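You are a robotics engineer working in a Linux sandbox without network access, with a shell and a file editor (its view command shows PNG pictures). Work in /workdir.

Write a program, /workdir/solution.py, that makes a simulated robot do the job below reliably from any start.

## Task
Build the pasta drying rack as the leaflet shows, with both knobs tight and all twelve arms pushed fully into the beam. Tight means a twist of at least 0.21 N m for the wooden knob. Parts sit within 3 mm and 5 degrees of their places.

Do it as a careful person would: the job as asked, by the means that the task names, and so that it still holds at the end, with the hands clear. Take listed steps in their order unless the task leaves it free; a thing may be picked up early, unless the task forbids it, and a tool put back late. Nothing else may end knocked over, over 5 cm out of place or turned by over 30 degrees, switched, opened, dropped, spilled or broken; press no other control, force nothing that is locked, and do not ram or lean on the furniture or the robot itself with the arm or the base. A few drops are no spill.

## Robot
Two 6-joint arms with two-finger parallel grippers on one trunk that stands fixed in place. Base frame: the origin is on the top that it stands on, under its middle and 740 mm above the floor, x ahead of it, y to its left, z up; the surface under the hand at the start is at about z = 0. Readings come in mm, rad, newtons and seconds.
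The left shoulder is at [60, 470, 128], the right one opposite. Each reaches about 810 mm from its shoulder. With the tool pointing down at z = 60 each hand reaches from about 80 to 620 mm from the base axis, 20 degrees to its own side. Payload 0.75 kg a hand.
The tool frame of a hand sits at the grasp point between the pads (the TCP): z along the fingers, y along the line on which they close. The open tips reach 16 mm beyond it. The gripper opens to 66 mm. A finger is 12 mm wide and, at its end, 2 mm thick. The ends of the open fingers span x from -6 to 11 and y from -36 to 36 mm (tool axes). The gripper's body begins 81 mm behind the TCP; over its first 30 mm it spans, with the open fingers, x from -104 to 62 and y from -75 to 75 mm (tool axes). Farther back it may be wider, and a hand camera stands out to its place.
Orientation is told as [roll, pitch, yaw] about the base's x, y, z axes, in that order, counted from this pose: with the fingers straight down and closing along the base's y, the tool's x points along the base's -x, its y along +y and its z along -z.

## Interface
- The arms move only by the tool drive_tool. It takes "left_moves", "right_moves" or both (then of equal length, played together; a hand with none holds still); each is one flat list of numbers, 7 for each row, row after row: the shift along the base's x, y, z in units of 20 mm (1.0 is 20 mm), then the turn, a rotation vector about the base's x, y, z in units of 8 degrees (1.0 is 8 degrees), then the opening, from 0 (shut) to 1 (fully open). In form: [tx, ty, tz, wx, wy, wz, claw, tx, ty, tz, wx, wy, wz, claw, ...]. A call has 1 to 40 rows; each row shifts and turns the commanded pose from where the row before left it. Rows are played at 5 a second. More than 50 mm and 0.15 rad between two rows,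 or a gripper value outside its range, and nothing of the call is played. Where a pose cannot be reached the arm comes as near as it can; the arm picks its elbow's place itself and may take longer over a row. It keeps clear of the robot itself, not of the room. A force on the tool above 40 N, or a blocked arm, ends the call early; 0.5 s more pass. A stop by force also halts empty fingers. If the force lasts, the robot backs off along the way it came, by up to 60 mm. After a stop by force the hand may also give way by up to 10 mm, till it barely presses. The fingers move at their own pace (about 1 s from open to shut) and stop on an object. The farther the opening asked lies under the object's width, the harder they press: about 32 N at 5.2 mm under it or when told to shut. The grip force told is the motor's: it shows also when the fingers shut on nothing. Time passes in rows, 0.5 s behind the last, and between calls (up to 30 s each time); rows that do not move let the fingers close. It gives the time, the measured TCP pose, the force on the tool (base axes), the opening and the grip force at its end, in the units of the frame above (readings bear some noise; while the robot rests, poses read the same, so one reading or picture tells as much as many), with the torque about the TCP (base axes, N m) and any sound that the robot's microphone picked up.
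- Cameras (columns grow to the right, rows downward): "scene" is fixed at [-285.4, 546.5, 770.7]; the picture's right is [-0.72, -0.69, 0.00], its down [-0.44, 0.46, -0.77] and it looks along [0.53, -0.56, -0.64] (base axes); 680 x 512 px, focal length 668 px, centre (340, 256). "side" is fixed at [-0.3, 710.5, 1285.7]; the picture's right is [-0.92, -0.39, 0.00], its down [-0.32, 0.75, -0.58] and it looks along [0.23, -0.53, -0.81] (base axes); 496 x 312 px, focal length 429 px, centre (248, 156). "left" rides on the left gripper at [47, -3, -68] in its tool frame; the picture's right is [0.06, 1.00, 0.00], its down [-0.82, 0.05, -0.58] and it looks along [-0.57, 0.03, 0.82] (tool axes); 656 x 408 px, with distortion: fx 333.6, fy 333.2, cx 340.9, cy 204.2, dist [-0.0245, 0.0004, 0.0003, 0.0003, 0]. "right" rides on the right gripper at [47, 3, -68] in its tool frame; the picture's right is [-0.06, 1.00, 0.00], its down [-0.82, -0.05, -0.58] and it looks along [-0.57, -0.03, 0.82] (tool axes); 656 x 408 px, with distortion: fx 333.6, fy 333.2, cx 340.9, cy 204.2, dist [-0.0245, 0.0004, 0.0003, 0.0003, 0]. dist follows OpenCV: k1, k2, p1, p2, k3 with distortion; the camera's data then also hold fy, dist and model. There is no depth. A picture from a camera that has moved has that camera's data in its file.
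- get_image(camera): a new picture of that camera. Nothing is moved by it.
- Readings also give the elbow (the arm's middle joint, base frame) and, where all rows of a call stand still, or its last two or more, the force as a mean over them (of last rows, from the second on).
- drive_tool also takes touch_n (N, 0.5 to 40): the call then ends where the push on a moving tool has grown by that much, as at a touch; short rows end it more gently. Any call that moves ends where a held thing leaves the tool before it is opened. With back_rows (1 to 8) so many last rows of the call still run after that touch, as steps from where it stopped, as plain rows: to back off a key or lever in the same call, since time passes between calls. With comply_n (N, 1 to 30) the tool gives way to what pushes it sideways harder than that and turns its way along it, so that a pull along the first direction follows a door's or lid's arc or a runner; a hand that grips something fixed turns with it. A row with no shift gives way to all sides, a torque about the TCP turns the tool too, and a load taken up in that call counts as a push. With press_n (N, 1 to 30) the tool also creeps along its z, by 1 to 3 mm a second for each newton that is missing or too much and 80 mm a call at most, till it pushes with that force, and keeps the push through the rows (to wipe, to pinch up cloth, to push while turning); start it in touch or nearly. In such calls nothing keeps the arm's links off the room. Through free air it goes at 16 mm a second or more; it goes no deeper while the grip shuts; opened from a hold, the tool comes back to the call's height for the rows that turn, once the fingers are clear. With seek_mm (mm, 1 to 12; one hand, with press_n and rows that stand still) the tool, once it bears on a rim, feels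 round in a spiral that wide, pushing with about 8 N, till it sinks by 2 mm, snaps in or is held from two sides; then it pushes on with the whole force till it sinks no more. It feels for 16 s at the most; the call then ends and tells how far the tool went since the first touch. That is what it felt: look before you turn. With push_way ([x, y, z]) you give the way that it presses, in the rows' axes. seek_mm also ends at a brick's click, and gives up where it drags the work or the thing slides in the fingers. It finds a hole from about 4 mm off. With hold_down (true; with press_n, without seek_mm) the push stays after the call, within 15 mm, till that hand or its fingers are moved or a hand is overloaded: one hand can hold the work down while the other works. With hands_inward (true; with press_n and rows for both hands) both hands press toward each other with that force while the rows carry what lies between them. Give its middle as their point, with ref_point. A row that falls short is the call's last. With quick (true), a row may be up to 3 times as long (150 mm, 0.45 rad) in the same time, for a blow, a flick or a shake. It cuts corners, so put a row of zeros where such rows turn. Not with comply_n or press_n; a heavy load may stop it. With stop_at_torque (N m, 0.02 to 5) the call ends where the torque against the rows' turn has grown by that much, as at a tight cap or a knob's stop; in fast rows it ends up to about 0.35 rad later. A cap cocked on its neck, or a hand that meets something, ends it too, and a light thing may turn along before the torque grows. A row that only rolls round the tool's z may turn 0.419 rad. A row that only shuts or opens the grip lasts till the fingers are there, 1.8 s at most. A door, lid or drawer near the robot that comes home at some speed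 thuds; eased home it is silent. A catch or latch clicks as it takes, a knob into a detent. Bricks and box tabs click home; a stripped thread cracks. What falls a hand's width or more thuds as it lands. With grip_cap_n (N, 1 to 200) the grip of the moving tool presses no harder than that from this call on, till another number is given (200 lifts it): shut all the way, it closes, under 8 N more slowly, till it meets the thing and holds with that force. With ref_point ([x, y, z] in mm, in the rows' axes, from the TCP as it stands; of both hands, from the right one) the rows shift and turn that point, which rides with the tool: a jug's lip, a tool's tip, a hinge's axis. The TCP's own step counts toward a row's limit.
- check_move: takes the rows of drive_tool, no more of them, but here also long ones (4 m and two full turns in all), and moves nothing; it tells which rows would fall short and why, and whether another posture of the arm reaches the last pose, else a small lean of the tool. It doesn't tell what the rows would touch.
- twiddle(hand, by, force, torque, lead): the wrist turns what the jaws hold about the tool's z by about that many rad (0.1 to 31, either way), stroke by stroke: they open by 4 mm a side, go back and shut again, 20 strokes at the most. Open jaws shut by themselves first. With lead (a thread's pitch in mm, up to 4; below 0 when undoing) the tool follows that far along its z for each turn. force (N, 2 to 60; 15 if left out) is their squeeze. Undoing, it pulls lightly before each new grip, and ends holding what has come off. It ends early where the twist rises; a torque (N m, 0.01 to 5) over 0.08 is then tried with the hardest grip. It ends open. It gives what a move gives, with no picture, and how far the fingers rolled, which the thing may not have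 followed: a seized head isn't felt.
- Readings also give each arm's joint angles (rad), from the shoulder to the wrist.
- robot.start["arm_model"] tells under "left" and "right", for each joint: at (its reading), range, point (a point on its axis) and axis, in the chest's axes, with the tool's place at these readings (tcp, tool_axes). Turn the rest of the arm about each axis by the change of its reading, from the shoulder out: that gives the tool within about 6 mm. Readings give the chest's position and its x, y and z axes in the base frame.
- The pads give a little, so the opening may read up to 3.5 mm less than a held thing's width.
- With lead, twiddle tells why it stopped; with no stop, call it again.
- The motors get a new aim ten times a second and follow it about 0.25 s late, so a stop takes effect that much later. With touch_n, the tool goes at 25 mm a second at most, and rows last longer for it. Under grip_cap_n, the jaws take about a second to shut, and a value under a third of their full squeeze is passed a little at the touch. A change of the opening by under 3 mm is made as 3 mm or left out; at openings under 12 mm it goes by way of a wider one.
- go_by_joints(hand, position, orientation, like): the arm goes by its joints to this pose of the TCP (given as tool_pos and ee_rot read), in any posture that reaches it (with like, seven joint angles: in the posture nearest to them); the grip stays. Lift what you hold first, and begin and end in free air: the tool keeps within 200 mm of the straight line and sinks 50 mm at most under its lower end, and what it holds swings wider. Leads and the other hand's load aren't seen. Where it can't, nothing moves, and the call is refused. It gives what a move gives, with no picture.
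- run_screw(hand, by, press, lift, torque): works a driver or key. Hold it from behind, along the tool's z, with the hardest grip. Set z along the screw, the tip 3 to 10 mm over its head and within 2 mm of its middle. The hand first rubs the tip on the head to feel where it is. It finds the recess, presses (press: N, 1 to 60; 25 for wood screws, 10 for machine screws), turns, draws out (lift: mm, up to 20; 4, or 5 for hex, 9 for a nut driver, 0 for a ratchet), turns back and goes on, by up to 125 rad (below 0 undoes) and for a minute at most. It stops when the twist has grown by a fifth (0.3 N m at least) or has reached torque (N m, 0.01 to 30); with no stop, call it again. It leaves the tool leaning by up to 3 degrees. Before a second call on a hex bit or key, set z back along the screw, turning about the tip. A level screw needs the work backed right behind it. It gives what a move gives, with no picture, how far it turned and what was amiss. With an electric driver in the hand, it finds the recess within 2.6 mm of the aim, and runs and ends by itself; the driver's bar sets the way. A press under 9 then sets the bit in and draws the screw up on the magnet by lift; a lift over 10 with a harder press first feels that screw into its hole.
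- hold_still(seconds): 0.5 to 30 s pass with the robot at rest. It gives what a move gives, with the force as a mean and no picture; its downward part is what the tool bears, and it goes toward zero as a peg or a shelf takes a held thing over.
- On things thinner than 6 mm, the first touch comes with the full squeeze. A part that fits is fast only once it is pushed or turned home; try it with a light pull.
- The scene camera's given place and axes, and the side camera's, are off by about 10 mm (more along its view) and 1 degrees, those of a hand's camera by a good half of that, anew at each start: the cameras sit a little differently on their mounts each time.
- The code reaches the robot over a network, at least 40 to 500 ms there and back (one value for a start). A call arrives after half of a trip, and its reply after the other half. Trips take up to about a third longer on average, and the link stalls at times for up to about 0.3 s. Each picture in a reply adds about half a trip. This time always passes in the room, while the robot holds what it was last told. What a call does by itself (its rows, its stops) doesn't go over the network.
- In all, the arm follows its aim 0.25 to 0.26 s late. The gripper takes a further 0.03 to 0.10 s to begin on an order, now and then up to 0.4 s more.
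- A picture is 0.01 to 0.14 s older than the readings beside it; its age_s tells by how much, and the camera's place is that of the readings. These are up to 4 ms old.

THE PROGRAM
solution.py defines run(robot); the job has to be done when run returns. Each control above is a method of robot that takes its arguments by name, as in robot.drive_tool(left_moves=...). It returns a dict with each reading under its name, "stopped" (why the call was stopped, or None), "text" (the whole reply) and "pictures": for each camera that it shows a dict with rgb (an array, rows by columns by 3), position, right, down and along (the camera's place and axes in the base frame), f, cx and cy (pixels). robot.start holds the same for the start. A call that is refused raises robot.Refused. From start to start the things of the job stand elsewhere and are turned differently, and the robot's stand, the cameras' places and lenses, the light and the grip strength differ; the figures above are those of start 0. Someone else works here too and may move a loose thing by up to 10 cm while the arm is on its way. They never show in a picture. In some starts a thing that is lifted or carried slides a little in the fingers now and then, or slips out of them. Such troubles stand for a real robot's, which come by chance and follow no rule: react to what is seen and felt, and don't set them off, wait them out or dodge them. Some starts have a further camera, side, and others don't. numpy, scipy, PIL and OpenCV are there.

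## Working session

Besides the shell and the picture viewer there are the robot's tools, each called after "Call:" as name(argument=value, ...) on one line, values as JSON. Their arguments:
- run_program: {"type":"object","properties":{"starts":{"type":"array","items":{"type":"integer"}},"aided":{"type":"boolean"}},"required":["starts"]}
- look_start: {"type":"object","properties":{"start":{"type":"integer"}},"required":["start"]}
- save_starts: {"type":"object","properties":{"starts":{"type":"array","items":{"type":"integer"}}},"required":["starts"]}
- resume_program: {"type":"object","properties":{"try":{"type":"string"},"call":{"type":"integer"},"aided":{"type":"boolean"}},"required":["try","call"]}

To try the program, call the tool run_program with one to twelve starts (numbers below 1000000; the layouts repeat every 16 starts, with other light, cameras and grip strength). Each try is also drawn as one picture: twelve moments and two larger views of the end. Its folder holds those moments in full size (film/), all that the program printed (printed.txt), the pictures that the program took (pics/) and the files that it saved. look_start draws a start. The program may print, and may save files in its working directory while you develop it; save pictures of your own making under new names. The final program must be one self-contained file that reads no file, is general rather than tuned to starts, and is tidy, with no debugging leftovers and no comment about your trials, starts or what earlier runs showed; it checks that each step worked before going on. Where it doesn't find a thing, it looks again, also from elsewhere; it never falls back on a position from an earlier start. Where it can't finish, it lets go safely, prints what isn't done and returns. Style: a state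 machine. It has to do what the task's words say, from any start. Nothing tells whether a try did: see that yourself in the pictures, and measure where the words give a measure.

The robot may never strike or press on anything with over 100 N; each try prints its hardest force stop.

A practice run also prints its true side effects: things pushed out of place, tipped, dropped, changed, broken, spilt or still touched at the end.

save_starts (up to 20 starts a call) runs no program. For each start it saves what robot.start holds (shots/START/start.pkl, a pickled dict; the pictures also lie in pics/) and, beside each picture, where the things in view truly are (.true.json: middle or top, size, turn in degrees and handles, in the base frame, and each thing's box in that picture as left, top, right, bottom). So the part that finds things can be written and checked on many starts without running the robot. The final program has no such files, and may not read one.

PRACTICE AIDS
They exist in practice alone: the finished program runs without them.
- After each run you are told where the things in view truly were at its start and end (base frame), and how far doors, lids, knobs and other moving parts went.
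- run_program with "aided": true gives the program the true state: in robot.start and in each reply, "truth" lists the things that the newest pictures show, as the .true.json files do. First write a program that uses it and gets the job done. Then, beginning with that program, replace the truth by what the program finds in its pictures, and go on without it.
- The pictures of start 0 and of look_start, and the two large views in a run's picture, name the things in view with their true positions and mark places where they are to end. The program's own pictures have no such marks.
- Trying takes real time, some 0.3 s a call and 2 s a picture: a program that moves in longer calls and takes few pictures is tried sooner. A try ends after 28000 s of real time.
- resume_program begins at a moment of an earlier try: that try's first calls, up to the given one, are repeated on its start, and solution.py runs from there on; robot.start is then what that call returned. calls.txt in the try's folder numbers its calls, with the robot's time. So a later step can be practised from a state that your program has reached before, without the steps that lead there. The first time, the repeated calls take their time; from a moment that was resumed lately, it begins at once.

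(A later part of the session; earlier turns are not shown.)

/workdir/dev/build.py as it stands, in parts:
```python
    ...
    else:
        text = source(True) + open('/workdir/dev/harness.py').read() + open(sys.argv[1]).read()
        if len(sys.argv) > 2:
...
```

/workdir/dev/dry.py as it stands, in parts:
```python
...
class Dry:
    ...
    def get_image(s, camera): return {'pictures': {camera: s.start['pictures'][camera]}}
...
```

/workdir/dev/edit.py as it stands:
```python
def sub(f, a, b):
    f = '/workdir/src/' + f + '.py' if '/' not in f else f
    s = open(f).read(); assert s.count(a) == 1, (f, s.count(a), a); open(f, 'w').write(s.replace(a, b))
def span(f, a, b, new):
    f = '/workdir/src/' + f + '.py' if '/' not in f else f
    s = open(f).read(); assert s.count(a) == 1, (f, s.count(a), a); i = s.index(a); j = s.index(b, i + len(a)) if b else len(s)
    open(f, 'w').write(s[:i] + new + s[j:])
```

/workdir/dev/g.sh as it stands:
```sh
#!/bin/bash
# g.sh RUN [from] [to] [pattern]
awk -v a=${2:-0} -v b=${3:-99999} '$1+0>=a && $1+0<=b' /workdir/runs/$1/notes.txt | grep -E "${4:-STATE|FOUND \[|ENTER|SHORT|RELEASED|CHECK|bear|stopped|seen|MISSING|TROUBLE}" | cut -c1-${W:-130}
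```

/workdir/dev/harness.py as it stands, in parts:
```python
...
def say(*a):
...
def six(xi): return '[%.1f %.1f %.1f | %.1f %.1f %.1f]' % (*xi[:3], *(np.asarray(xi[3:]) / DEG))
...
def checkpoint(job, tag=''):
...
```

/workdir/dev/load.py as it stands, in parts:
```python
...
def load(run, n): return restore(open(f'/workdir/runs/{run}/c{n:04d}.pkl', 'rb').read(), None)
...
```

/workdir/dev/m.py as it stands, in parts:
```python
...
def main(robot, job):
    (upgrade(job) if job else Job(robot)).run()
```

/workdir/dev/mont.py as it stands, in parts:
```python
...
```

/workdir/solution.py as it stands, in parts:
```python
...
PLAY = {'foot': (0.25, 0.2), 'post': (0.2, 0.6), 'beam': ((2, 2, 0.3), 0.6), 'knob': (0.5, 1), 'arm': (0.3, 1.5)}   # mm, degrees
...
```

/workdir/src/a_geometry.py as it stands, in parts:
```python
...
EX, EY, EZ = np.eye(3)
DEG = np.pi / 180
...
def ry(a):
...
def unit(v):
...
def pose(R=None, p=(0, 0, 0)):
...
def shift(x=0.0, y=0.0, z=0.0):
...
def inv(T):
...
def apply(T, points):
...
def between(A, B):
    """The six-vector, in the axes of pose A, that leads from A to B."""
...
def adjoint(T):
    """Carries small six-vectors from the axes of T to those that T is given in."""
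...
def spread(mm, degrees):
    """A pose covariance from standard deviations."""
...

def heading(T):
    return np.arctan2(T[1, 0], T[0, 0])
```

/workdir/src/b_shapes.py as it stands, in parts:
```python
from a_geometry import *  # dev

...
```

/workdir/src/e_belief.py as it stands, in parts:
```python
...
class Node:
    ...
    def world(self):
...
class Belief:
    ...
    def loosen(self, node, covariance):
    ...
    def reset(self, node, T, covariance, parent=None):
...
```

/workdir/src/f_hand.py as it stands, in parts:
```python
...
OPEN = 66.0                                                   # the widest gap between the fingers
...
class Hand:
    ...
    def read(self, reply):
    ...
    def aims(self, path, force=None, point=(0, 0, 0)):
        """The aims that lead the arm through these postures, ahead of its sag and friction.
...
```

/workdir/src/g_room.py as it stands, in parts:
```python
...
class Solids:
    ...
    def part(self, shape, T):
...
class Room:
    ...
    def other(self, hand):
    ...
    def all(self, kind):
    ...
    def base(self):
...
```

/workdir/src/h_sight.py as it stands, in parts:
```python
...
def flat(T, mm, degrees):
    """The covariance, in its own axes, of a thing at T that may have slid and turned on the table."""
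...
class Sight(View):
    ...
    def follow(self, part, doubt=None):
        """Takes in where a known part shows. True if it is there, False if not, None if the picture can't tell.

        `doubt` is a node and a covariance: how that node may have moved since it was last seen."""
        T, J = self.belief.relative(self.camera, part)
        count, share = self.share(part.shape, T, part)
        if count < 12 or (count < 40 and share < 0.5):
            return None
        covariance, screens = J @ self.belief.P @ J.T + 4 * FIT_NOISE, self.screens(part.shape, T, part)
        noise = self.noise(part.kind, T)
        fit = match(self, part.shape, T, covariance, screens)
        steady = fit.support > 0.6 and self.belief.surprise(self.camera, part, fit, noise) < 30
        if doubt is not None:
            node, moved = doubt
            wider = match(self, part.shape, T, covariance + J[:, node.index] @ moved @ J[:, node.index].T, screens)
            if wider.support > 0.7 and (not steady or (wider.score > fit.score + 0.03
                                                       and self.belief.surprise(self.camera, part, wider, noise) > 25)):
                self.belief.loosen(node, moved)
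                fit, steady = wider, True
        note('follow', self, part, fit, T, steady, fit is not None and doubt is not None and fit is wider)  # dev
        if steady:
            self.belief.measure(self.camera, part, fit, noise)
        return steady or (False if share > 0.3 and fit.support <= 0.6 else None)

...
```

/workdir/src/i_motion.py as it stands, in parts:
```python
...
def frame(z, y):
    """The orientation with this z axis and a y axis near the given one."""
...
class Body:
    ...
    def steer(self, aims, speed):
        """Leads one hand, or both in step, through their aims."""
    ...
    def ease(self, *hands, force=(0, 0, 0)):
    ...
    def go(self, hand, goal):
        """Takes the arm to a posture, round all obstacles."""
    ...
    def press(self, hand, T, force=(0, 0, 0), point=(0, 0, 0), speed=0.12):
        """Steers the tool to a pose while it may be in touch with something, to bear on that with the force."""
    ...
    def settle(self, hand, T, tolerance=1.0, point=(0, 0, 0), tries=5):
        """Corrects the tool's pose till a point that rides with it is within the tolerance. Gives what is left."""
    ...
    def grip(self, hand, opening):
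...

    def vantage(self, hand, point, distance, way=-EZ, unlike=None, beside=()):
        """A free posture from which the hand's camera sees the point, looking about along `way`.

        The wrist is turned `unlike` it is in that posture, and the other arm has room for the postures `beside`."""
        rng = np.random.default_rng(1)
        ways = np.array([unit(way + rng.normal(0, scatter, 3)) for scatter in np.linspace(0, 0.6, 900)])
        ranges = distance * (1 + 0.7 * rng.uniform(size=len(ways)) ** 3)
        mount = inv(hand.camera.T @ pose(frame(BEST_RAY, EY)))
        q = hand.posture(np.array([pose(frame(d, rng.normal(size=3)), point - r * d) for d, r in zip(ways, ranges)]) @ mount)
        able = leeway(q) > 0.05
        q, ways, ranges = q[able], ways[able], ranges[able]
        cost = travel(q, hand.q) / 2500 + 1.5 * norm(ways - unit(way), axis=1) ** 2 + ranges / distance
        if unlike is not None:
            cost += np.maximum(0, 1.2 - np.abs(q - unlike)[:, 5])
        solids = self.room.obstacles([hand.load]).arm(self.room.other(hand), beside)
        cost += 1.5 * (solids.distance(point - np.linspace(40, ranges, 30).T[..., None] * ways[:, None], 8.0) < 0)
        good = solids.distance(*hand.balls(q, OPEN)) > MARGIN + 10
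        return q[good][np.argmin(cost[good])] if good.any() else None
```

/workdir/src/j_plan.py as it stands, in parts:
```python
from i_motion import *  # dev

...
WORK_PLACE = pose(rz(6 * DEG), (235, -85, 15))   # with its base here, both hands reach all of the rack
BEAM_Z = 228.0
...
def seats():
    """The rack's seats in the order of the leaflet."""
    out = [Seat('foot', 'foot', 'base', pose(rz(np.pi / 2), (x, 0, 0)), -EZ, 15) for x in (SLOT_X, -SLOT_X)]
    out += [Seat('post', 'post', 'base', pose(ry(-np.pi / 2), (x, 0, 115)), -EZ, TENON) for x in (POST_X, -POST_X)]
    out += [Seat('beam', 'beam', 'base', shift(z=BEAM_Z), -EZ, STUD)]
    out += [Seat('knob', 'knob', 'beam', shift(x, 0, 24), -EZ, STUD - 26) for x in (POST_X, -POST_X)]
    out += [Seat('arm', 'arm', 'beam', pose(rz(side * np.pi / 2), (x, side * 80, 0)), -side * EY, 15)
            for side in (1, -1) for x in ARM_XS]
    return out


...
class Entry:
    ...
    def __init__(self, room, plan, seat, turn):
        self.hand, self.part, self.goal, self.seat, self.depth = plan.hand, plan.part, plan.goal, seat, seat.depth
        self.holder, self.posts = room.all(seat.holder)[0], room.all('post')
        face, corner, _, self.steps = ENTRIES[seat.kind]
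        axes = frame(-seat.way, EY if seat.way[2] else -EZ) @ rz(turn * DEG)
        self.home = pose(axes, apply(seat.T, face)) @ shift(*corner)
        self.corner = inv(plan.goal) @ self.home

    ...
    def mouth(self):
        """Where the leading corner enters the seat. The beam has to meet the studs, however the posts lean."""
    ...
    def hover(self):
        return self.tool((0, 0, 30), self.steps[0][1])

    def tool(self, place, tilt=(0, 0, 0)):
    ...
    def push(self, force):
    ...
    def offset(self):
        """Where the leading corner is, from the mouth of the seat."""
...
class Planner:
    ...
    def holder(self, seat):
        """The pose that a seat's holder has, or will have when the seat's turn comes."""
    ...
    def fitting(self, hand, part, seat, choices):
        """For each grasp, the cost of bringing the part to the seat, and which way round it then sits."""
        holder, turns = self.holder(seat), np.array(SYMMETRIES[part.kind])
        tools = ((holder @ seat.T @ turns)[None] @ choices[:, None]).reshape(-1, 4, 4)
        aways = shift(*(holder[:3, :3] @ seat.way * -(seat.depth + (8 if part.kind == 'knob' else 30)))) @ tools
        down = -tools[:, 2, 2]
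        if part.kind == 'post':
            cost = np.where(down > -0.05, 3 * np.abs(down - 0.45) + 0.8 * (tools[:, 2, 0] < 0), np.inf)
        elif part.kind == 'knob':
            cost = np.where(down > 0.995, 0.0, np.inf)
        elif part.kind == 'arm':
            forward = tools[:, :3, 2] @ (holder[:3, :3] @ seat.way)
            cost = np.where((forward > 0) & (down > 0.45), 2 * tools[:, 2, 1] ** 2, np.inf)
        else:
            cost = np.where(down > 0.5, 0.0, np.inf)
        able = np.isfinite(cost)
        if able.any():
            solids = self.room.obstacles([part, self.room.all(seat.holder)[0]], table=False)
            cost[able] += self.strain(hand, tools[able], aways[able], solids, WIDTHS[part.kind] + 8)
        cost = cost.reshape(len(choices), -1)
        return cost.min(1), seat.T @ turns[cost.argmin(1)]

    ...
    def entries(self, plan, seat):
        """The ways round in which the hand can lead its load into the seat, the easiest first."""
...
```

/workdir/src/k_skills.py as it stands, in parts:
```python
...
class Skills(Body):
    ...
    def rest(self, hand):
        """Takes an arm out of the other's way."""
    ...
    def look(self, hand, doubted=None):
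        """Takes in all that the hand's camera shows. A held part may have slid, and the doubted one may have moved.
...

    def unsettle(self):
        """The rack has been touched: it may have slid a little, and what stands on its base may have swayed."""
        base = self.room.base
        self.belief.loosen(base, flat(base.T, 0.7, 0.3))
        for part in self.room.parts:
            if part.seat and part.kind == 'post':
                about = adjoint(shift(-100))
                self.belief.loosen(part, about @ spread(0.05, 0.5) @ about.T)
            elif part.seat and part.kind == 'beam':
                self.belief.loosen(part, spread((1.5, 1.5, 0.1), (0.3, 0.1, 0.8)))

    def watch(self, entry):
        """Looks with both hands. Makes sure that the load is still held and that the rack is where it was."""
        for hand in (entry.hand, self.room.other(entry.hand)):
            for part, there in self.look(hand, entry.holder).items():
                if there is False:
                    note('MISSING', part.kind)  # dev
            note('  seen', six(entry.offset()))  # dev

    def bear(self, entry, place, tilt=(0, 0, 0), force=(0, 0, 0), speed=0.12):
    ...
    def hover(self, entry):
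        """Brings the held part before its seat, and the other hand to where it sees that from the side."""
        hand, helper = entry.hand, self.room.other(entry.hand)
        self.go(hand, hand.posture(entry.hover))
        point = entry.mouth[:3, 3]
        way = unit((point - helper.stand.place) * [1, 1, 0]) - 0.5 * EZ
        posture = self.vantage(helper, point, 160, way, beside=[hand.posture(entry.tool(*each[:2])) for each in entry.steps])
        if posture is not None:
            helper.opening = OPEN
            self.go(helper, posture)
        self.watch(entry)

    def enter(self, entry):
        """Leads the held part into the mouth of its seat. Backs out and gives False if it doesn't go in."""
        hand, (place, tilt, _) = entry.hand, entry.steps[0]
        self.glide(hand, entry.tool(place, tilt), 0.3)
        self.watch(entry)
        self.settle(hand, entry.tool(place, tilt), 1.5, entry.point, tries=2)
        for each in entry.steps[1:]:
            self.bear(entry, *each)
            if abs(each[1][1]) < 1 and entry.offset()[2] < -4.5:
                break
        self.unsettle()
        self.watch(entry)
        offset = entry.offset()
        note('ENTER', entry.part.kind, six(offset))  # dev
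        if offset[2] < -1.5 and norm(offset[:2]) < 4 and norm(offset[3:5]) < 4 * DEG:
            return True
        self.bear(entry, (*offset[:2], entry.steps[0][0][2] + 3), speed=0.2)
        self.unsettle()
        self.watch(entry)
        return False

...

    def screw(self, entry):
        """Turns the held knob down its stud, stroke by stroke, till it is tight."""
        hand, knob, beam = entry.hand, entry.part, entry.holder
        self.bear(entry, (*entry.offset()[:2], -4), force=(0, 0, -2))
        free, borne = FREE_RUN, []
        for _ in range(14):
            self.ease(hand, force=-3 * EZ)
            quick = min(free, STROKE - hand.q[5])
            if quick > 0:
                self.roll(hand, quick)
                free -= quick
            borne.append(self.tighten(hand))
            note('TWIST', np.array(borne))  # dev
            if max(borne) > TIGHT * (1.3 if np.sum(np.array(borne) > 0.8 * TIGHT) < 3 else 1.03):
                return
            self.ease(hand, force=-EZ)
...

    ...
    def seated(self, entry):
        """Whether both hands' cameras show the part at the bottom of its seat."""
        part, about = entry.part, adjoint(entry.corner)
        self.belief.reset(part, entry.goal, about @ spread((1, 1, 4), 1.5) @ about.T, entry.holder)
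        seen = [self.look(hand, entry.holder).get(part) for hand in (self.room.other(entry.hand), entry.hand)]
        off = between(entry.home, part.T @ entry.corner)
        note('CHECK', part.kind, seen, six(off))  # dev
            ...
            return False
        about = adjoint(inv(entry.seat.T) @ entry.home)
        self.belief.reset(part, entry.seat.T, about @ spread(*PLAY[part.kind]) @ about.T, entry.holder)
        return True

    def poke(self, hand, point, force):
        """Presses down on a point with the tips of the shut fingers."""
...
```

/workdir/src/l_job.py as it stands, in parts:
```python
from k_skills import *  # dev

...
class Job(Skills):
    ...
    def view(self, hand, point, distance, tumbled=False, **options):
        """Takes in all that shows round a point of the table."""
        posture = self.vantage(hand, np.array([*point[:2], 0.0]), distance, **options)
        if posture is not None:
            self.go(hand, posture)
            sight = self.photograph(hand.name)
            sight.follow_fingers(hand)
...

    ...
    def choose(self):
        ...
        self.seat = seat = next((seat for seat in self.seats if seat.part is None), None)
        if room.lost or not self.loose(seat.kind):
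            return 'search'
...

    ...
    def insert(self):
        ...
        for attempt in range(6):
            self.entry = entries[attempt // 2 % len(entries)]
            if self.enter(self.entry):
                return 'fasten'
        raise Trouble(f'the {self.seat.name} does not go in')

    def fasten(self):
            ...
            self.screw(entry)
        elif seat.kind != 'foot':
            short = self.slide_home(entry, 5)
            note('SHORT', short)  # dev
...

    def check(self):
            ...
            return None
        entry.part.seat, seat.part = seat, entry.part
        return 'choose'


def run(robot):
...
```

View /workdir/tmp/a.png

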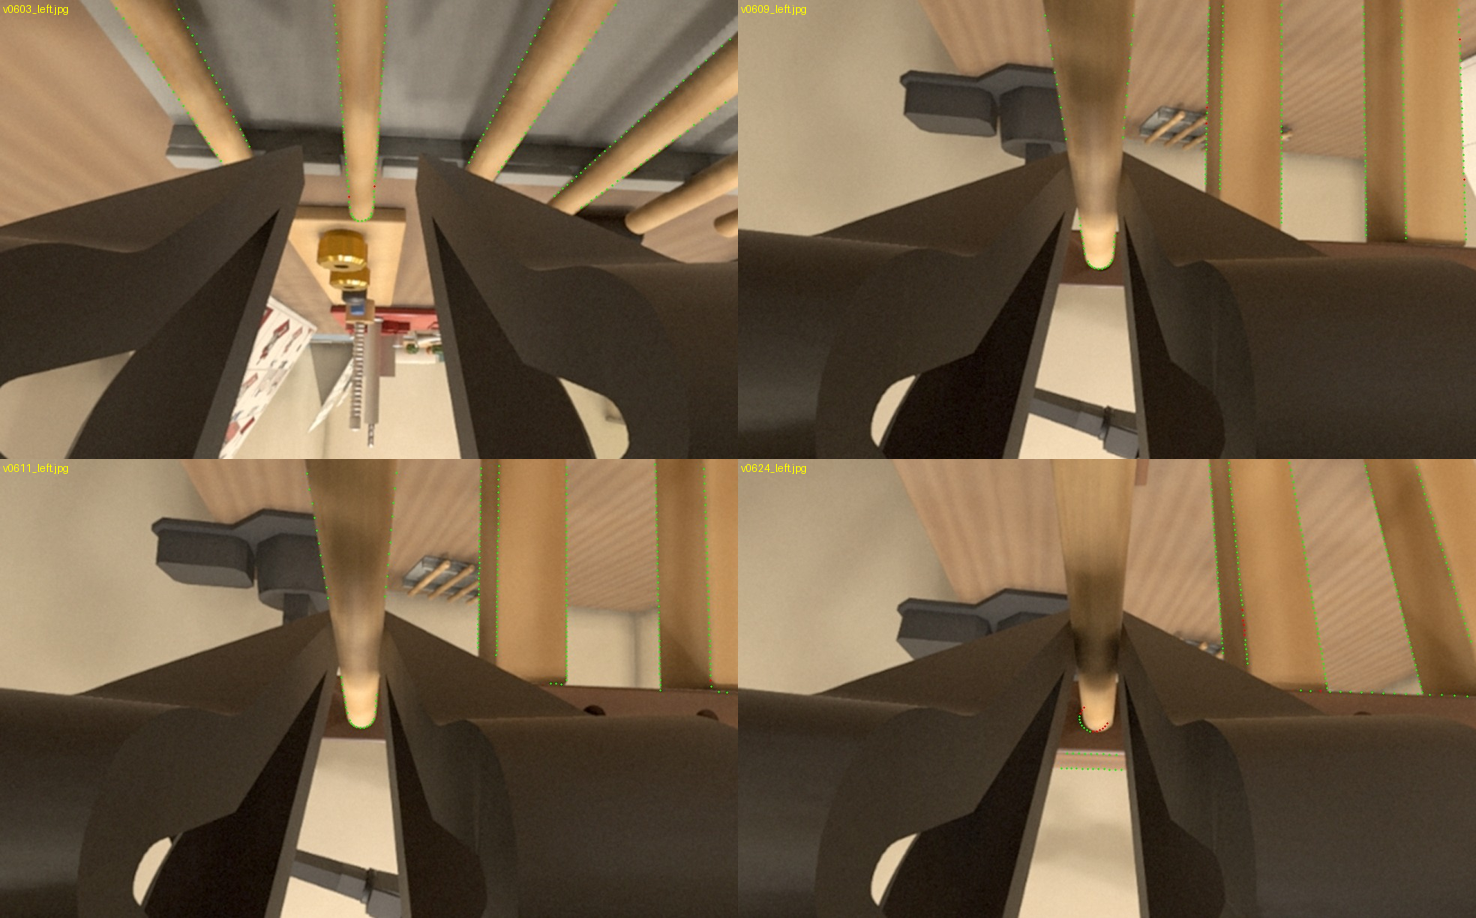

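```bash
cd /workdir; cat > /tmp/p.py <<'EOF'
import sys; sys.path.insert(0, '/workdir/dev')
from edit import *
sub('h_sight', 'count < 40 and share', 'count < 24 and share')
span('k_skills', '    def unsettle(self):', '    def watch(', '''    def unsettle(self):
        """The rack has been touched: it may have slid a little, and what stands on its base may have swayed."""
        base, (beam,), posts = self.room.base, self.room.all('beam'), self.room.all('post')
        self.belief.loosen(base, flat(base.T, 0.7, 0.3))
        for post in posts:
            if post.parent is base:
                self.belief.loosen(post, about(shift(-100), spread(0.05, 0.5)))
        if any(post.parent is beam for post in posts):
            self.belief.loosen(beam, about(shift(z=-BEAM_Z), spread((0.4, 0.3, 0.6), (0.9, 0.15, 0.6))))
        elif beam.parent is base:
            self.belief.loosen(beam, spread((1.5, 1.5, 0.1), (0.3, 0.1, 0.8)))

    def clamp(self):
        """With both knobs tight, the posts and the beam sway as one."""
        beam, = self.room.all('beam')
        for post in self.room.all('post'):
            self.belief.reset(post, inv(beam.seat.T) @ post.seat.T, about(shift(100), spread((0.1, 0.4, 0.4), (1.5, 0.2, 0.2))), beam)

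''')
sub('k_skills', '''        part, about = entry.part, adjoint(entry.corner)
        self.belief.reset(part, entry.goal, about @ spread((1, 1, 4), 1.5) @ about.T, entry.holder)''', '''        part = entry.part
        self.belief.reset(part, entry.goal, about(entry.corner, spread((1, 1, 4), 1.5)), entry.holder)''')
sub('k_skills', '''        about = adjoint(inv(entry.seat.T) @ entry.home)
        self.belief.reset(part, entry.seat.T, about @ spread(*PLAY[part.kind]) @ about.T, entry.holder)''', '''        self.belief.reset(part, entry.seat.T, about(inv(entry.seat.T) @ entry.home, spread(*PLAY[part.kind])), entry.holder)''')
sub('a_geometry', '''def heading(T):''', '''def about(T, covariance):
    """A pose covariance given at T, in the axes that T is given in."""
    return adjoint(T) @ covariance @ adjoint(T).T


def heading(T):''')
EOF
python3 /tmp/p.py; cat > dev/e17.py <<'EOF'
def main(robot, job):
    self = job; entry = self.entry; hand = entry.hand
    self.clamp()
    def see():
        self.unsettle(); r = self.look(hand, entry.holder)
        say('  seen', six(entry.offset()), r[entry.part], 'beam', six(between(WORK_PLACE @ shift(z=BEAM_Z), entry.holder.world)), 'held', six(between(inv(self.plan.grasp), entry.part.T)))
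    see()
    for z in (-8, -11, -14, -17, -19):
        self.bear(entry, (0, 0, max(z, entry.offset()[2] - 3)), force=(0, 0, -2)); see()
    checkpoint(self)
EOF
python3 dev/build.py dev/e17.py runs/025_start14/c0624.pkl
```

```text
2158 lines
```

Call:
resume_program(try="025_start14", call=624)

```text
start 14: the program ran to its end; ended at 990 s after 11 calls; force stops 0; side effects: pr arm l4 is still touched; picture: runs/026_start14/film.png
truly, at the start (base frame, mm): rack base middle [316.0, -107.0, 15.0], turned 100.0 degrees; cross foot middle [282.0, 63.0, 15.0], turned -5.0 degrees; rack post middle [367.0, -6.0, 15.0], turned -91.0 degrees; cross foot middle [331.0, -337.0, 15.0], turned -3.0 degrees; rack post middle [379.0, -258.0, 15.0], turned -90.0 degrees; rack beam middle [301.0, 151.0, 13.0], turned 90.0 degrees; drying arm middle [262.0, 286.0, 19.0], turned -92.0 degrees; drying arm middle [302.0, 284.0, 19.0], turned -92.0 degrees; drying arm middle [342.0, 283.0, 19.0], turned -92.0 degrees; drying arm middle [382.0, 281.0, 19.0], turned -92.0 degrees; drying arm middle [422.0, 279.0, 19.0], turned -92.0 degrees; drying arm middle [462.0, 278.0, 19.0], turned -92.0 degrees; drying arm middle [253.0, -504.0, 19.0], turned -100.0 degrees; drying arm middle [292.0, -511.0, 19.0], turned -100.0 degrees; drying arm middle [332.0, -518.0, 19.0], turned -100.0 degrees; drying arm middle [371.0, -524.0, 19.0], turned -100.0 degrees
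truly, at the end (base frame, mm): rack base middle [238.0, -75.0, 15.0], turned 96.0 degrees; cross foot middle [134.0, -87.0, 16.0], turned -84.0 degrees; rack post middle [194.0, -84.0, 140.0], turned -83.0 degrees; cross foot middle [342.0, -64.0, 16.0], turned -84.0 degrees; rack post middle [284.0, -75.0, 140.0], turned 7.0 degrees; rack beam middle [240.0, -84.0, 244.0], turned -84.0 degrees; drying arm middle [262.0, 286.0, 19.0], turned -92.0 degrees; drying arm middle [302.0, 284.0, 19.0], turned -92.0 degrees; drying arm middle [342.0, 283.0, 19.0], turned -92.0 degrees; drying arm middle [382.0, 281.0, 19.0], turned -92.0 degrees; drying arm middle [115.0, -20.0, 243.0], turned 98.0 degrees; drying arm middle [462.0, 278.0, 19.0], turned -92.0 degrees; drying arm middle [253.0, -504.0, 19.0], turned -100.0 degrees; drying arm middle [292.0, -511.0, 19.0], turned -100.0 degrees; drying arm middle [332.0, -518.0, 19.0], turned -100.0 degrees; drying arm middle [371.0, -524.0, 19.0], turned -100.0 degrees
calls 635 real 26 s, cpu 3 s
```

```bash
cd /workdir; W=190 dev/g.sh 026_start14 0 9999 "seen|bear|TROUBLE|Error|stopped|heard|follow.*NO"
```

```text
625   seen [2.3 -0.8 -6.1 | 1.9 0.4 -0.1] True beam [6.0 11.3 0.9 | 0.1 -0.1 2.1] held [-1.7 -0.2 2.7 | 0.0 0.5 0.3]
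626   bear [ 0  0 -8] (0, 0, 0) (0, 0, -2) [1.1 -0.8 -9.2 | 0.1 0.0 0.1]
627   seen [1.1 -0.8 -8.3 | 0.2 -0.1 0.1] True beam [5.9 10.7 0.9 | -0.1 -0.1 2.2] held [-1.9 -0.2 2.6 | 0.0 0.3 0.2]
628   bear [  0   0 -11] (0, 0, 0) (0, 0, -2) [1.4 -0.6 -12.5 | 0.2 -0.1 0.1]
629   seen [0.9 -1.0 -12.0 | 0.4 0.2 0.2] True beam [5.6 10.6 0.7 | 0.0 -0.2 2.4] held [-2.0 -0.2 2.5 | 0.0 0.2 0.2]
630   bear [  0   0 -14] (0, 0, 0) (0, 0, -2) [0.5 -1.3 -15.3 | -0.2 0.0 0.1]
631   seen [0.6 -0.9 -14.0 | -0.0 0.5 -0.0] True beam [6.0 9.7 0.8 | 0.3 -0.1 2.5] held [-2.1 -0.1 2.4 | 0.0 0.1 0.2]
632   bear [  0   0 -17] (0, 0, 0) (0, 0, -2) [0.2 -0.5 -17.4 | 0.0 0.3 -0.1]
633   seen [0.6 -0.2 -13.5 | 0.0 1.2 -0.3] True beam [6.4 5.9 0.9 | 1.2 -0.0 2.5] held [-2.2 -0.1 2.4 | 0.0 0.1 0.2]
634   bear [  0.    0.  -16.5] (0, 0, 0) (0, 0, -2) [0.6 -0.2 -17.0 | 0.1 0.1 -0.1]
635   seen [0.6 -0.9 -14.1 | 0.2 0.9 0.0] True beam [5.9 3.1 1.0 | 1.9 -0.1 2.6] held [-2.3 -0.1 2.3 | 0.0 0.0 0.2]
```

```bash
cd /workdir; cat > /tmp/p.py <<'EOF'
import sys; sys.path.insert(0, '/workdir/dev')
from edit import *
sub('j_plan', "(x, side * 80, 0)), -side * EY, 15)", "(x, side * 77, 0)), -side * EY, 18)")
sub('j_plan', "        return self.tool((0, 0, 30), self.steps[0][1])", '''        """The tool's pose before the entry. An arm is held high, or the fingers would hide the beam."""
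        return self.tool((-25, 0, 20) if self.part.kind == 'arm' else (0, 0, 30), self.steps[0][1])''')
sub('j_plan', "        face, corner, _, self.steps", "        self.eyes = [self.hand]\n        face, corner, _, self.steps")
sub('k_skills', '''        """Looks with both hands. Makes sure that the load is still held and that the rack is where it was."""
        for hand in (entry.hand, self.room.other(entry.hand)):''', '''        """Makes sure that the load is still held and that the rack is where it was."""
        for hand in entry.eyes:''')
span('k_skills', '''        point = entry.mouth[:3, 3]
''', '    def enter(', '''        if entry.part.kind != 'arm':
            point, postures = entry.mouth[:3, 3], [hand.posture(entry.tool(*each[:2])) for each in entry.steps]
            way = unit((point - helper.stand.place) * [1, 1, 0]) - 0.5 * EZ
            if self.face(helper, point, 160, way=way, beside=postures):
                entry.eyes.append(helper)
        self.watch(entry)

''')
sub('i_motion', '''    def vantage(self''', '''    def face(self, hand, point, distance, **options):
        """Points the hand's camera at a point, if it can."""
        posture = self.vantage(hand, point, distance, **options)
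        if posture is not None:
            self.go(hand, posture)
        return posture is not None

    def vantage(self''')
sub('l_job', '''        posture = self.vantage(hand, np.array([*point[:2], 0.0]), distance, **options)
        if posture is not None:
            self.go(hand, posture)
''', '''        if self.face(hand, np.array([*point[:2], 0.0]), distance, **options):
''')
sub('l_job', '''            self.entry = entries[attempt // 2 % len(entries)]
''', '''            self.entry = entries[attempt // 2 % len(entries)]
            self.entry.eyes = entries[0].eyes
''')
sub('k_skills', '''    def screw(self''', '''    def slide_in(self, entry):
        """Slides a held arm on to the bottom of its hole, by short steps, since the rack gives way to a push."""
        depth, before = -entry.offset()[2], -np.inf
        while before + 1 < depth < entry.depth - 0.5:
            self.bear(entry, (0, 0, -min(depth + 5, entry.depth + 1)), force=(0, 0, -2))
            self.unsettle()
            self.watch(entry)
            depth, before = -entry.offset()[2], depth

    def screw(self''')
sub('k_skills', '''        seen = [self.look(hand, entry.holder).get(part) for hand in (self.room.other(entry.hand), entry.hand)]
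''', '''        if part.kind == 'arm':
            self.face(entry.hand, part.place, 190)
        self.unsettle()
        seen = [self.look(hand, entry.holder).get(part) for hand in entry.eyes[::-1]]
''')
sub('k_skills', "Whether both hands' cameras show", "Whether the cameras show")
sub('l_job', '''        elif seat.kind != 'foot':
''', '''        elif seat.kind == 'arm':
            self.slide_in(entry)
        elif seat.kind != 'foot':
''')
sub('l_job', '''        entry.part.seat, seat.part = seat, entry.part
''', '''        entry.part.seat, seat.part = seat, entry.part
        if seat.kind == 'knob' and all(each.part for each in self.seats if each.kind == 'knob'):
            self.clamp()
''')
sub('l_job', '''        if room.lost or not''', '''        if seat is None:
            return None
        if room.lost or not''')
EOF
python3 /tmp/p.py; cat dev/m.py | sed 's/(upgrade(job) if job else Job(robot)).run()/upgrade(job).clamp(); job.run()/' > dev/e18.py; python3 dev/build.py dev/e18.py runs/024_start14/c0598.pkl
```

```text
2185 lines
```

Call:
resume_program(try="024_start14", call=598)

```text
start 14: the program ran to its end; ended at 1212 s after 157 calls; force stops 0; side effects: none; picture: runs/027_start14/film.png
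truly, at the start (base frame, mm): rack base middle [316.0, -107.0, 15.0], turned 100.0 degrees; cross foot middle [282.0, 63.0, 15.0], turned -5.0 degrees; rack post middle [367.0, -6.0, 15.0], turned -91.0 degrees; cross foot middle [331.0, -337.0, 15.0], turned -3.0 degrees; rack post middle [379.0, -258.0, 15.0], turned -90.0 degrees; rack beam middle [301.0, 151.0, 13.0], turned 90.0 degrees; drying arm middle [262.0, 286.0, 19.0], turned -92.0 degrees; drying arm middle [302.0, 284.0, 19.0], turned -92.0 degrees; drying arm middle [342.0, 283.0, 19.0], turned -92.0 degrees; drying arm middle [382.0, 281.0, 19.0], turned -92.0 degrees; drying arm middle [422.0, 279.0, 19.0], turned -92.0 degrees; drying arm middle [462.0, 278.0, 19.0], turned -92.0 degrees; drying arm middle [253.0, -504.0, 19.0], turned -100.0 degrees; drying arm middle [292.0, -511.0, 19.0], turned -100.0 degrees; drying arm middle [332.0, -518.0, 19.0], turned -100.0 degrees; drying arm middle [371.0, -524.0, 19.0], turned -100.0 degrees
truly, at the end (base frame, mm): rack base middle [238.0, -75.0, 15.0], turned 96.0 degrees; cross foot middle [134.0, -87.0, 15.0], turned -84.0 degrees; rack post middle [193.0, -79.0, 139.0], turned -84.0 degrees; cross foot middle [342.0, -64.0, 15.0], turned -84.0 degrees; rack post middle [283.0, -69.0, 139.0], turned 6.0 degrees; rack beam middle [238.0, -73.0, 243.0], turned -84.0 degrees; drying arm middle [262.0, 286.0, 19.0], turned -92.0 degrees; drying arm middle [297.0, 10.0, 238.0], turned 97.0 degrees; drying arm middle [253.0, 7.0, 238.0], turned 96.0 degrees; drying arm middle [209.0, 1.0, 238.0], turned 95.0 degrees; drying arm middle [116.0, -8.0, 238.0], turned 96.0 degrees; drying arm middle [162.0, -4.0, 238.0], turned 96.0 degrees; drying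 arm middle [253.0, -504.0, 19.0], turned -100.0 degrees; drying arm middle [292.0, -511.0, 19.0], turned -100.0 degrees; drying arm middle [332.0, -518.0, 19.0], turned -100.0 degrees; drying arm middle [371.0, -524.0, 19.0], turned -100.0 degrees
calls 755 real 394 s, cpu 24 s
```

```bash
cd /workdir; W=150 dev/g.sh 027_start14 0 9999 "seen|ENTER|CHECK|TROUBLE|MISS|Error|stopped|heard|follow.*NO|STATE se" | head -70
```

```text
609   seen [-24.8 1.5 21.1 | 0.1 14.6 0.3]
611   seen [-2.9 1.4 10.5 | 0.1 14.7 -0.2]
619   seen [0.1 1.6 -4.3 | -0.0 0.8 0.1]
619 ENTER arm [0.1 1.6 -4.3 | -0.0 0.8 0.1]
621   seen [-0.6 1.8 -11.7 | -0.2 0.2 0.0]
623   seen [-0.4 1.7 -16.5 | 0.3 0.9 -0.3]
625   seen [-0.3 2.0 -16.1 | 0.1 1.4 -0.1]
631 CHECK arm [True] [0.5 -0.1 -1.6 | -0.1 2.1 0.0]
641   seen [-25.8 2.3 20.9 | -0.2 14.7 -0.0]
643   seen [-2.2 -2.0 8.7 | 0.0 14.5 0.5]
650   seen [1.9 1.2 -4.3 | -0.2 0.7 0.1]
650 ENTER arm [1.9 1.2 -4.3 | -0.2 0.7 0.1]
652   seen [1.1 1.5 -10.4 | -0.1 0.6 -0.1]
654   seen [0.4 1.4 -16.3 | 0.0 0.6 -0.2]
656   seen [0.4 1.4 -16.6 | -0.2 1.0 -0.1]
662 CHECK arm [True] [0.6 0.1 0.0 | 0.4 2.4 -0.0]
673   seen [-24.4 0.3 21.1 | -0.3 14.3 0.3]
675   seen [-1.1 1.1 8.4 | -0.2 14.7 -0.0]
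682   seen [1.5 1.1 -7.3 | -0.6 -0.0 0.2]
682 ENTER arm [1.5 1.1 -7.3 | -0.6 -0.0 0.2]
684   seen [0.8 1.3 -11.9 | 0.1 0.3 0.7]
686   seen [-0.1 1.4 -16.5 | 0.1 0.6 0.4]
688   seen [-0.2 1.5 -17.6 | 0.3 0.7 0.4]
694 CHECK arm [True] [0.5 0.4 -0.4 | 1.0 2.2 -0.1]
705   follow left arm 26 n69 s0.57 NO  [0.0 2.1 -1.8 | -0.2 1.5 1.4] chi 4
705 MISSING arm
705   seen [-24.6 0.8 20.2 | 0.2 14.1 -0.0]
707   seen [-0.6 0.8 9.3 | 0.1 15.0 0.2]
715   seen [1.4 2.0 -7.3 | -0.8 0.3 0.4]
715 ENTER arm [1.4 2.0 -7.3 | -0.8 0.3 0.4]
717   seen [1.0 1.7 -12.7 | -0.0 0.4 0.6]
719   seen [0.1 1.9 -17.7 | 0.1 1.0 0.5]
725 CHECK arm [True] [0.6 0.9 1.3 | 0.1 2.5 -0.2]
735   seen [-22.7 0.6 19.4 | 0.1 14.3 -0.1]
737   seen [-4.0 -0.3 9.4 | 0.1 15.0 0.1]
743   seen [2.6 -0.4 -6.1 | -0.2 0.7 1.1]
743 ENTER arm [2.6 -0.4 -6.1 | -0.2 0.7 1.1]
745   seen [2.3 -0.8 -9.5 | -0.8 1.2 0.9]
747   seen [2.1 -0.1 -14.9 | 0.4 1.4 0.6]
749   seen [1.7 -0.3 -15.2 | -0.1 1.9 0.6]
755   follow left arm 26 n77 s0.93 NO  [-0.0 -1.6 -1.2 | 0.0 0.3 -0.8] chi 31
755 CHECK arm [True] [0.3 -0.3 -2.3 | -0.9 2.0 0.0]
755 TROUBLE no hand can take the arm
755 TROUBLE no hand can take the arm
755 TROUBLE no hand can take the arm
```

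```bash
cd /workdir; cat > dev/e19.py <<'EOF'
def main(robot, job):
    self = job; left, right = self.room.hands; beam, = self.room.all('beam')
    seats_ = [s for s in self.seats if s.kind == 'arm' and s.part]; seat = seats_[2]; part = seat.part
    def measure():
        for s in seats_: self.belief.reset(s.part, s.T @ shift(-66) @ pose(ry(2.2 * DEG)) @ shift(66), about(shift(-66), spread((2, .3, .3), 1)), beam)
        left.opening = OPEN; self.face(left, part.place, 190); self.unsettle(); self.look(left, beam)
        self.face(left, part.place, 190, way=unit([0, -1, -.4])); self.look(left, beam)
        for s in seats_: say('AT', six(between(s.T, s.part.T)))
    measure()
    way = beam.world[:3, :3] @ seat.way
    def tool(point, way, lean, spot):
        return pose(frame(np.sin(lean * DEG) * way - np.cos(lean * DEG) * EZ, np.cross(EZ, way)), point) @ shift(*-np.array(spot))
    spots = {left: (-4.3, 0, 8), right: (-1.5, 0, 15.5)}; ways = {left: way, right: -way}
    T = {left: tool(apply(part.world, (75, 0, 0)), way, 21, spots[left]), right: tool(apply(beam.world, (seat.T[0, 3], -20, 0)), -way, 40, spots[right])}
    for h in (right, left):
        h.opening = OPEN; away = shift(*(-25 * ways[h])) @ T[h]
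        self.go(h, h.posture(away)); self.look(h, beam)
    T = {left: tool(apply(part.world, (75, 0, 0)), way, 21, spots[left]), right: tool(apply(beam.world, (seat.T[0, 3], -20, 0)), -way, 40, spots[right])}
    for h in (right, left):
        self.grip(h, 2 if h is left else 20); self.settle(h, shift(*(-7 * ways[h])) @ T[h], 1.2); self.press(h, T[h])
    checkpoint(self)
    for F in (3, 7, 11, 15, 19, 23, 27):
        self.steer({h: h.aims([h.course], F * ways[h], spots[h]) for h in T}, 0.15)
        d = {h: beam.world[:3, :3].T @ (apply(h.tool.world, spots[h]) - apply(T[h], spots[h])) for h in T}
        say('AT', F, d[left], d[right], '%.1f' % (d[left] - d[right])[1], left.force, right.force)
        if F in (3, 15, 27): robot.get_image(camera='left'); robot.get_image(camera='scene')
    self.steer({h: h.aims([h.course], 0 * way) for h in T}, 0.15)
    for h in (left, right): self.press(h, shift(*(-30 * ways[h])) @ T[h], speed=.2)
    measure()
EOF
python3 dev/build.py dev/e19.py runs/027_start14/c0755.pkl
```

```text
2202 lines
```

Call:
resume_program(try="027_start14", call=755)

```text
start 14: the program ran to its end; ended at 1248 s after 25 calls; force stops 1, the hardest at 47 N; side effects: pr beam is still touched; pr arm l3 is still touched; picture: runs/028_start14/film.png
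truly, at the start (base frame, mm): rack base middle [316.0, -107.0, 15.0], turned 100.0 degrees; cross foot middle [282.0, 63.0, 15.0], turned -5.0 degrees; rack post middle [367.0, -6.0, 15.0], turned -91.0 degrees; cross foot middle [331.0, -337.0, 15.0], turned -3.0 degrees; rack post middle [379.0, -258.0, 15.0], turned -90.0 degrees; rack beam middle [301.0, 151.0, 13.0], turned 90.0 degrees; drying arm middle [262.0, 286.0, 19.0], turned -92.0 degrees; drying arm middle [302.0, 284.0, 19.0], turned -92.0 degrees; drying arm middle [342.0, 283.0, 19.0], turned -92.0 degrees; drying arm middle [382.0, 281.0, 19.0], turned -92.0 degrees; drying arm middle [422.0, 279.0, 19.0], turned -92.0 degrees; drying arm middle [462.0, 278.0, 19.0], turned -92.0 degrees; drying arm middle [253.0, -504.0, 19.0], turned -100.0 degrees; drying arm middle [292.0, -511.0, 19.0], turned -100.0 degrees; drying arm middle [332.0, -518.0, 19.0], turned -100.0 degrees; drying arm middle [371.0, -524.0, 19.0], turned -100.0 degrees
truly, at the end (base frame, mm): rack base middle [244.0, -93.0, 17.0], turned 100.0 degrees; cross foot middle [141.0, -112.0, 18.0], turned -79.0 degrees; rack post middle [198.0, -90.0, 142.0], turned -80.0 degrees; cross foot middle [347.0, -74.0, 18.0], turned -79.0 degrees; rack post middle [288.0, -74.0, 141.0], turned 10.0 degrees; rack beam middle [242.0, -74.0, 245.0], turned -80.0 degrees; drying arm middle [262.0, 286.0, 19.0], turned -92.0 degrees; drying arm middle [295.0, 13.0, 234.0], turned 101.0 degrees; drying arm middle [251.0, 7.0, 234.0], turned 100.0 degrees; drying arm middle [209.0, -1.0, 238.0], turned 97.0 degrees; drying arm middle [115.0, -18.0, 235.0], turned 100.0 degrees; drying arm middle [160.0, -10.0, 235.0], turned 100.0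 degrees; drying arm middle [253.0, -504.0, 19.0], turned -100.0 degrees; drying arm middle [292.0, -511.0, 19.0], turned -100.0 degrees; drying arm middle [332.0, -518.0, 19.0], turned -100.0 degrees; drying arm middle [371.0, -524.0, 19.0], turned -100.0 degrees
^^^^^^^^^^^^^^^^^^^^^^^^^^^^^^^^^^^^^^^^^^^
  File "solution.py", line 2192, in main
    self.steer({h: h.aims([h.course], F * ways[h], spots[h]) for h in T}, 0.15)
    ~~~~~~~~~~^^^^^^^^^^^^^^^^^^^^^^^^^^^^^^^^^^^^^^^^^^^^^^^^^^^^^^^^^^^^^^^^^
  File "solution.py", line 1301, in steer
    self.drive({hand: hand.rows(aims[hand], speed, least) for hand in aims})
    ~~~~~~~~~~^^^^^^^^^^^^^^^^^^^^^^^^^^^^^^^^^^^^^^^^^^^^^^^^^^^^^^^^^^^^^^
  File "solution.py", line 1296, in drive
    raise Trouble(reply['stopped'])
<run_path>.Trouble: stopped in row 5 (right hand): the force on the tool passed its limit at 47 N (the readings are from after the stop); the commanded pose is now the measured one

calls 780 real 57 s, cpu 3 s
```

```bash
cd /workdir; W=190 dev/g.sh 028_start14 0 9999 "AT|TROUBLE|MISS|Error|stopped|heard|follow.*NO|meet|reach" | head -70
```

```text
759 AT [-0.2 -1.0 -4.2 | -0.0 3.6 -0.9]
759 AT [0.2 -0.7 -4.5 | -0.0 3.8 -0.7]
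759 AT [0.7 -1.9 -5.7 | -0.0 4.8 -1.6]
759 AT [1.2 -1.2 -5.2 | -0.0 4.4 -0.9]
759 AT [1.8 1.6 -3.2 | 0.0 2.8 1.5]
763   follow left post 12 n115 s0.95 NO  [0.0 -0.1 -1.8 | -0.5 0.0 -0.3] chi 32
775 AT 3 [ 2.03  0.61 -0.22] [ 5.13 -1.17  0.66] 1.8 [-3.4 16.  -2.1] [ -3.5 -16.2  -3.2]
778 AT 7 [ 3.62 -0.    0.17] [ 6.94 -0.99  2.62] 1.0 [-0.4 19.3  5.2] [  1.8 -22.3   0.3]
779 AT 11 [-0.14 -1.24 -0.13] [ 9.86 -1.32  3.74] 0.1 [-2.2 26.8  4.7] [  4.6 -31.2  -0.4]
780 drive_tool {'left_moves': 5, 'right_moves': 5} t1248.1 p[199.7, 79.6, 232.9] F[0.3, 2.3, -0.7] M[-0.31, -0.04, 0.04] gap3.1 p[232.6, -109.0, 257.9] F[0.5, -1.6, 0.3] M[0.18, -0.04, -0.18
    raise Trouble(reply['stopped'])
<run_path>.Trouble: stopped in row 5 (right hand): the force on the tool passed its limit at 47 N (the readings are from after the stop); the commanded pose is now the measured one
```

```bash
cd /workdir; python3 - <<'EOF'
s = open('dev/e19.py').read()
s = s.replace('seat = seats_[2]', 'seat = seats_[4]').replace("tool(apply(part.world, (75, 0, 0)), way, 21, spots[left])", "beam.world @ self.entry.goal @ self.plan.grasp").replace('left: (-4.3, 0, 8)', 'left: (3, 0, 9)')
s = s.replace("away = shift(*(-25 * ways[h])) @ T[h]", "away = T[h] @ shift(z=-45)")
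s = s.replace("        self.grip(h, 2 if h is left else 20); self.settle(h, shift(*(-7 * ways[h])) @ T[h], 1.2); self.press(h, T[h])",
"""        self.grip(h, 26); self.settle(h, shift(*(-7 * ways[h] * (h is right))) @ T[h], 1.0)
    self.grip(left, 0); self.press(right, T[right])""")
s = s.replace('(3, 7, 11, 15, 19, 23, 27)', '(3, 6, 9, 11)').replace('(3, 15, 27)', '(11,)')
s = s.replace("    for h in (left, right): self.press(h, shift(*(-30 * ways[h])) @ T[h], speed=.2)\n    measure()", """    self.ease(left, right); self.grip(left, 26)
    for h in (left, right): self.press(h, T[h] @ shift(z=-45), speed=.2)
    self.rest(right); measure()
    point = apply(beam.world, (0, 0, 13)); self.rest(left)
    self.go(right, right.posture(tool(point + 50 * EZ, -way, 5, (3.5, 0, 16)))); self.poke(right, point, 20)
    self.grip(right, 60); self.settle(right, pose(frame(-EZ, way), point - 5 * EZ) if 0 else right.tool.world)
    self.go(right, right.posture(shift(*(30 * way)) @ T[right])); self.grip(right, 20); self.settle(right, shift(*(6 * way)) @ T[right]); self.press(right, shift(*(-14 * way)) @ T[right], -2 * way)""")
open('dev/e20.py', 'w').write(s)
EOF
python3 dev/build.py dev/e20.py runs/027_start14/c0755.pkl; python3 -c "
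import json;print([t for t in json.load(open([f for f in __import__('glob').glob('shots/14/pics/*scene*.true.json')][0])) if 'arm' in str(t)][:1])" 2>&1 | cut -c1-400
```

```text
2208 lines
[]
```

Call:
resume_program(try="027_start14", call=755)

```text
start 14: the program ran to its end; ended at 1220 s after 4 calls; force stops 0; side effects: none; picture: runs/029_start14/film.png
truly, at the start (base frame, mm): rack base middle [316.0, -107.0, 15.0], turned 100.0 degrees; cross foot middle [282.0, 63.0, 15.0], turned -5.0 degrees; rack post middle [367.0, -6.0, 15.0], turned -91.0 degrees; cross foot middle [331.0, -337.0, 15.0], turned -3.0 degrees; rack post middle [379.0, -258.0, 15.0], turned -90.0 degrees; rack beam middle [301.0, 151.0, 13.0], turned 90.0 degrees; drying arm middle [262.0, 286.0, 19.0], turned -92.0 degrees; drying arm middle [302.0, 284.0, 19.0], turned -92.0 degrees; drying arm middle [342.0, 283.0, 19.0], turned -92.0 degrees; drying arm middle [382.0, 281.0, 19.0], turned -92.0 degrees; drying arm middle [422.0, 279.0, 19.0], turned -92.0 degrees; drying arm middle [462.0, 278.0, 19.0], turned -92.0 degrees; drying arm middle [253.0, -504.0, 19.0], turned -100.0 degrees; drying arm middle [292.0, -511.0, 19.0], turned -100.0 degrees; drying arm middle [332.0, -518.0, 19.0], turned -100.0 degrees; drying arm middle [371.0, -524.0, 19.0], turned -100.0 degrees
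truly, at the end (base frame, mm): rack base middle [238.0, -75.0, 15.0], turned 96.0 degrees; cross foot middle [134.0, -87.0, 15.0], turned -84.0 degrees; rack post middle [193.0, -79.0, 139.0], turned -84.0 degrees; cross foot middle [342.0, -64.0, 15.0], turned -84.0 degrees; rack post middle [283.0, -69.0, 139.0], turned 6.0 degrees; rack beam middle [238.0, -73.0, 243.0], turned -84.0 degrees; drying arm middle [262.0, 286.0, 19.0], turned -92.0 degrees; drying arm middle [297.0, 10.0, 238.0], turned 97.0 degrees; drying arm middle [253.0, 7.0, 238.0], turned 96.0 degrees; drying arm middle [209.0, 1.0, 238.0], turned 95.0 degrees; drying arm middle [116.0, -8.0, 238.0], turned 96.0 degrees; drying arm middle [162.0, -4.0, 238.0], turned 96.0 degrees; drying arm middle [253.0, -504.0, 19.0], turned -100.0 degrees; drying arm middle [292.0, -511.0, 19.0], turned -100.0 degrees; drying arm middle [332.0, -518.0, 19.0], turned -100.0 degrees; drying arm middle [371.0, -524.0, 19.0], turned -100.0 degrees
Traceback (most recent call last):
  File "solution.py", line 2164, in run
    main(robot, restore(base64.b85decode(RESUME), robot) if RESUME else None)
    ~~~~^^^^^^^^^^^^^^^^^^^^^^^^^^^^^^^^^^^^^^^^^^^^^^^^^^^^^^^^^^^^^^^^^^^^^
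  File "solution.py", line 2183, in main
    T = {left: beam.world @ self.entry.goal @ self.plan.grasp, right: tool(apply(beam.world, (seat.T[0, 3], -20, 0)), -way, 40, spots[right])}
               ~~~~~~~~~~~~~~~~~~~~~~~~~~~~~^~~~~~~~~~~~~~~~~
ValueError: matmul: Input operand 1 does not have enough dimensions (has 0, gufunc core with signature (n?,k),(k,m?)->(n?,m?) requires 1)

calls 759 real 8 s, cpu 2 s
```

```bash
cd /workdir; W=190 dev/g.sh 029_start14 0 9999 "AT|TROUBLE|MISS|Error|stopped|heard|follow.*NO|meet|reach" | head -70
```

```text
759 AT [-0.1 -1.1 -4.5 | -0.0 3.8 -0.9]
759 AT [-0.1 -1.5 -4.4 | -0.0 3.8 -1.3]
759 AT [0.3 -1.7 -5.3 | -0.0 4.5 -1.5]
759 AT [1.5 -0.7 -6.0 | 0.0 5.1 -0.7]
759 AT [0.5 1.0 -6.7 | -0.0 5.7 0.9]
ValueError: matmul: Input operand 1 does not have enough dimensions (has 0, gufunc core with signature (n?,k),(k,m?)->(n?,m?) requires 1)
```

```bash
cd /workdir; sed -i 's/beam.world @ self.entry.goal @ self.plan.grasp/tool(apply(beam.world @ seat.T, (-20, 0, -1)), way, 35, spots[left])/' dev/e20.py; python3 - <<'EOF'
s = open('dev/e20.py').read()
s = s.replace("    self.grip(left, 0); ", "    self.grip(left, 0); T[left] = shift(z=1.5) @ T[left] @ shift(3, 0, 9) @ pose(ry(3.5 * DEG)) @ shift(-3, 0, -9); self.press(left, T[left]); ")
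open('dev/e20.py', 'w').write(s)
EOF
python3 dev/build.py dev/e20.py runs/027_start14/c0755.pkl; cd dev; python3 dry.py 14 027_start14; cd ..;  python3 dev/mont.py tmp/a.png 2 0.8 runs/029_start14/v075*jpg
```

```text
2208 lines
calls 808 real 1 s, cpu 2 s
```

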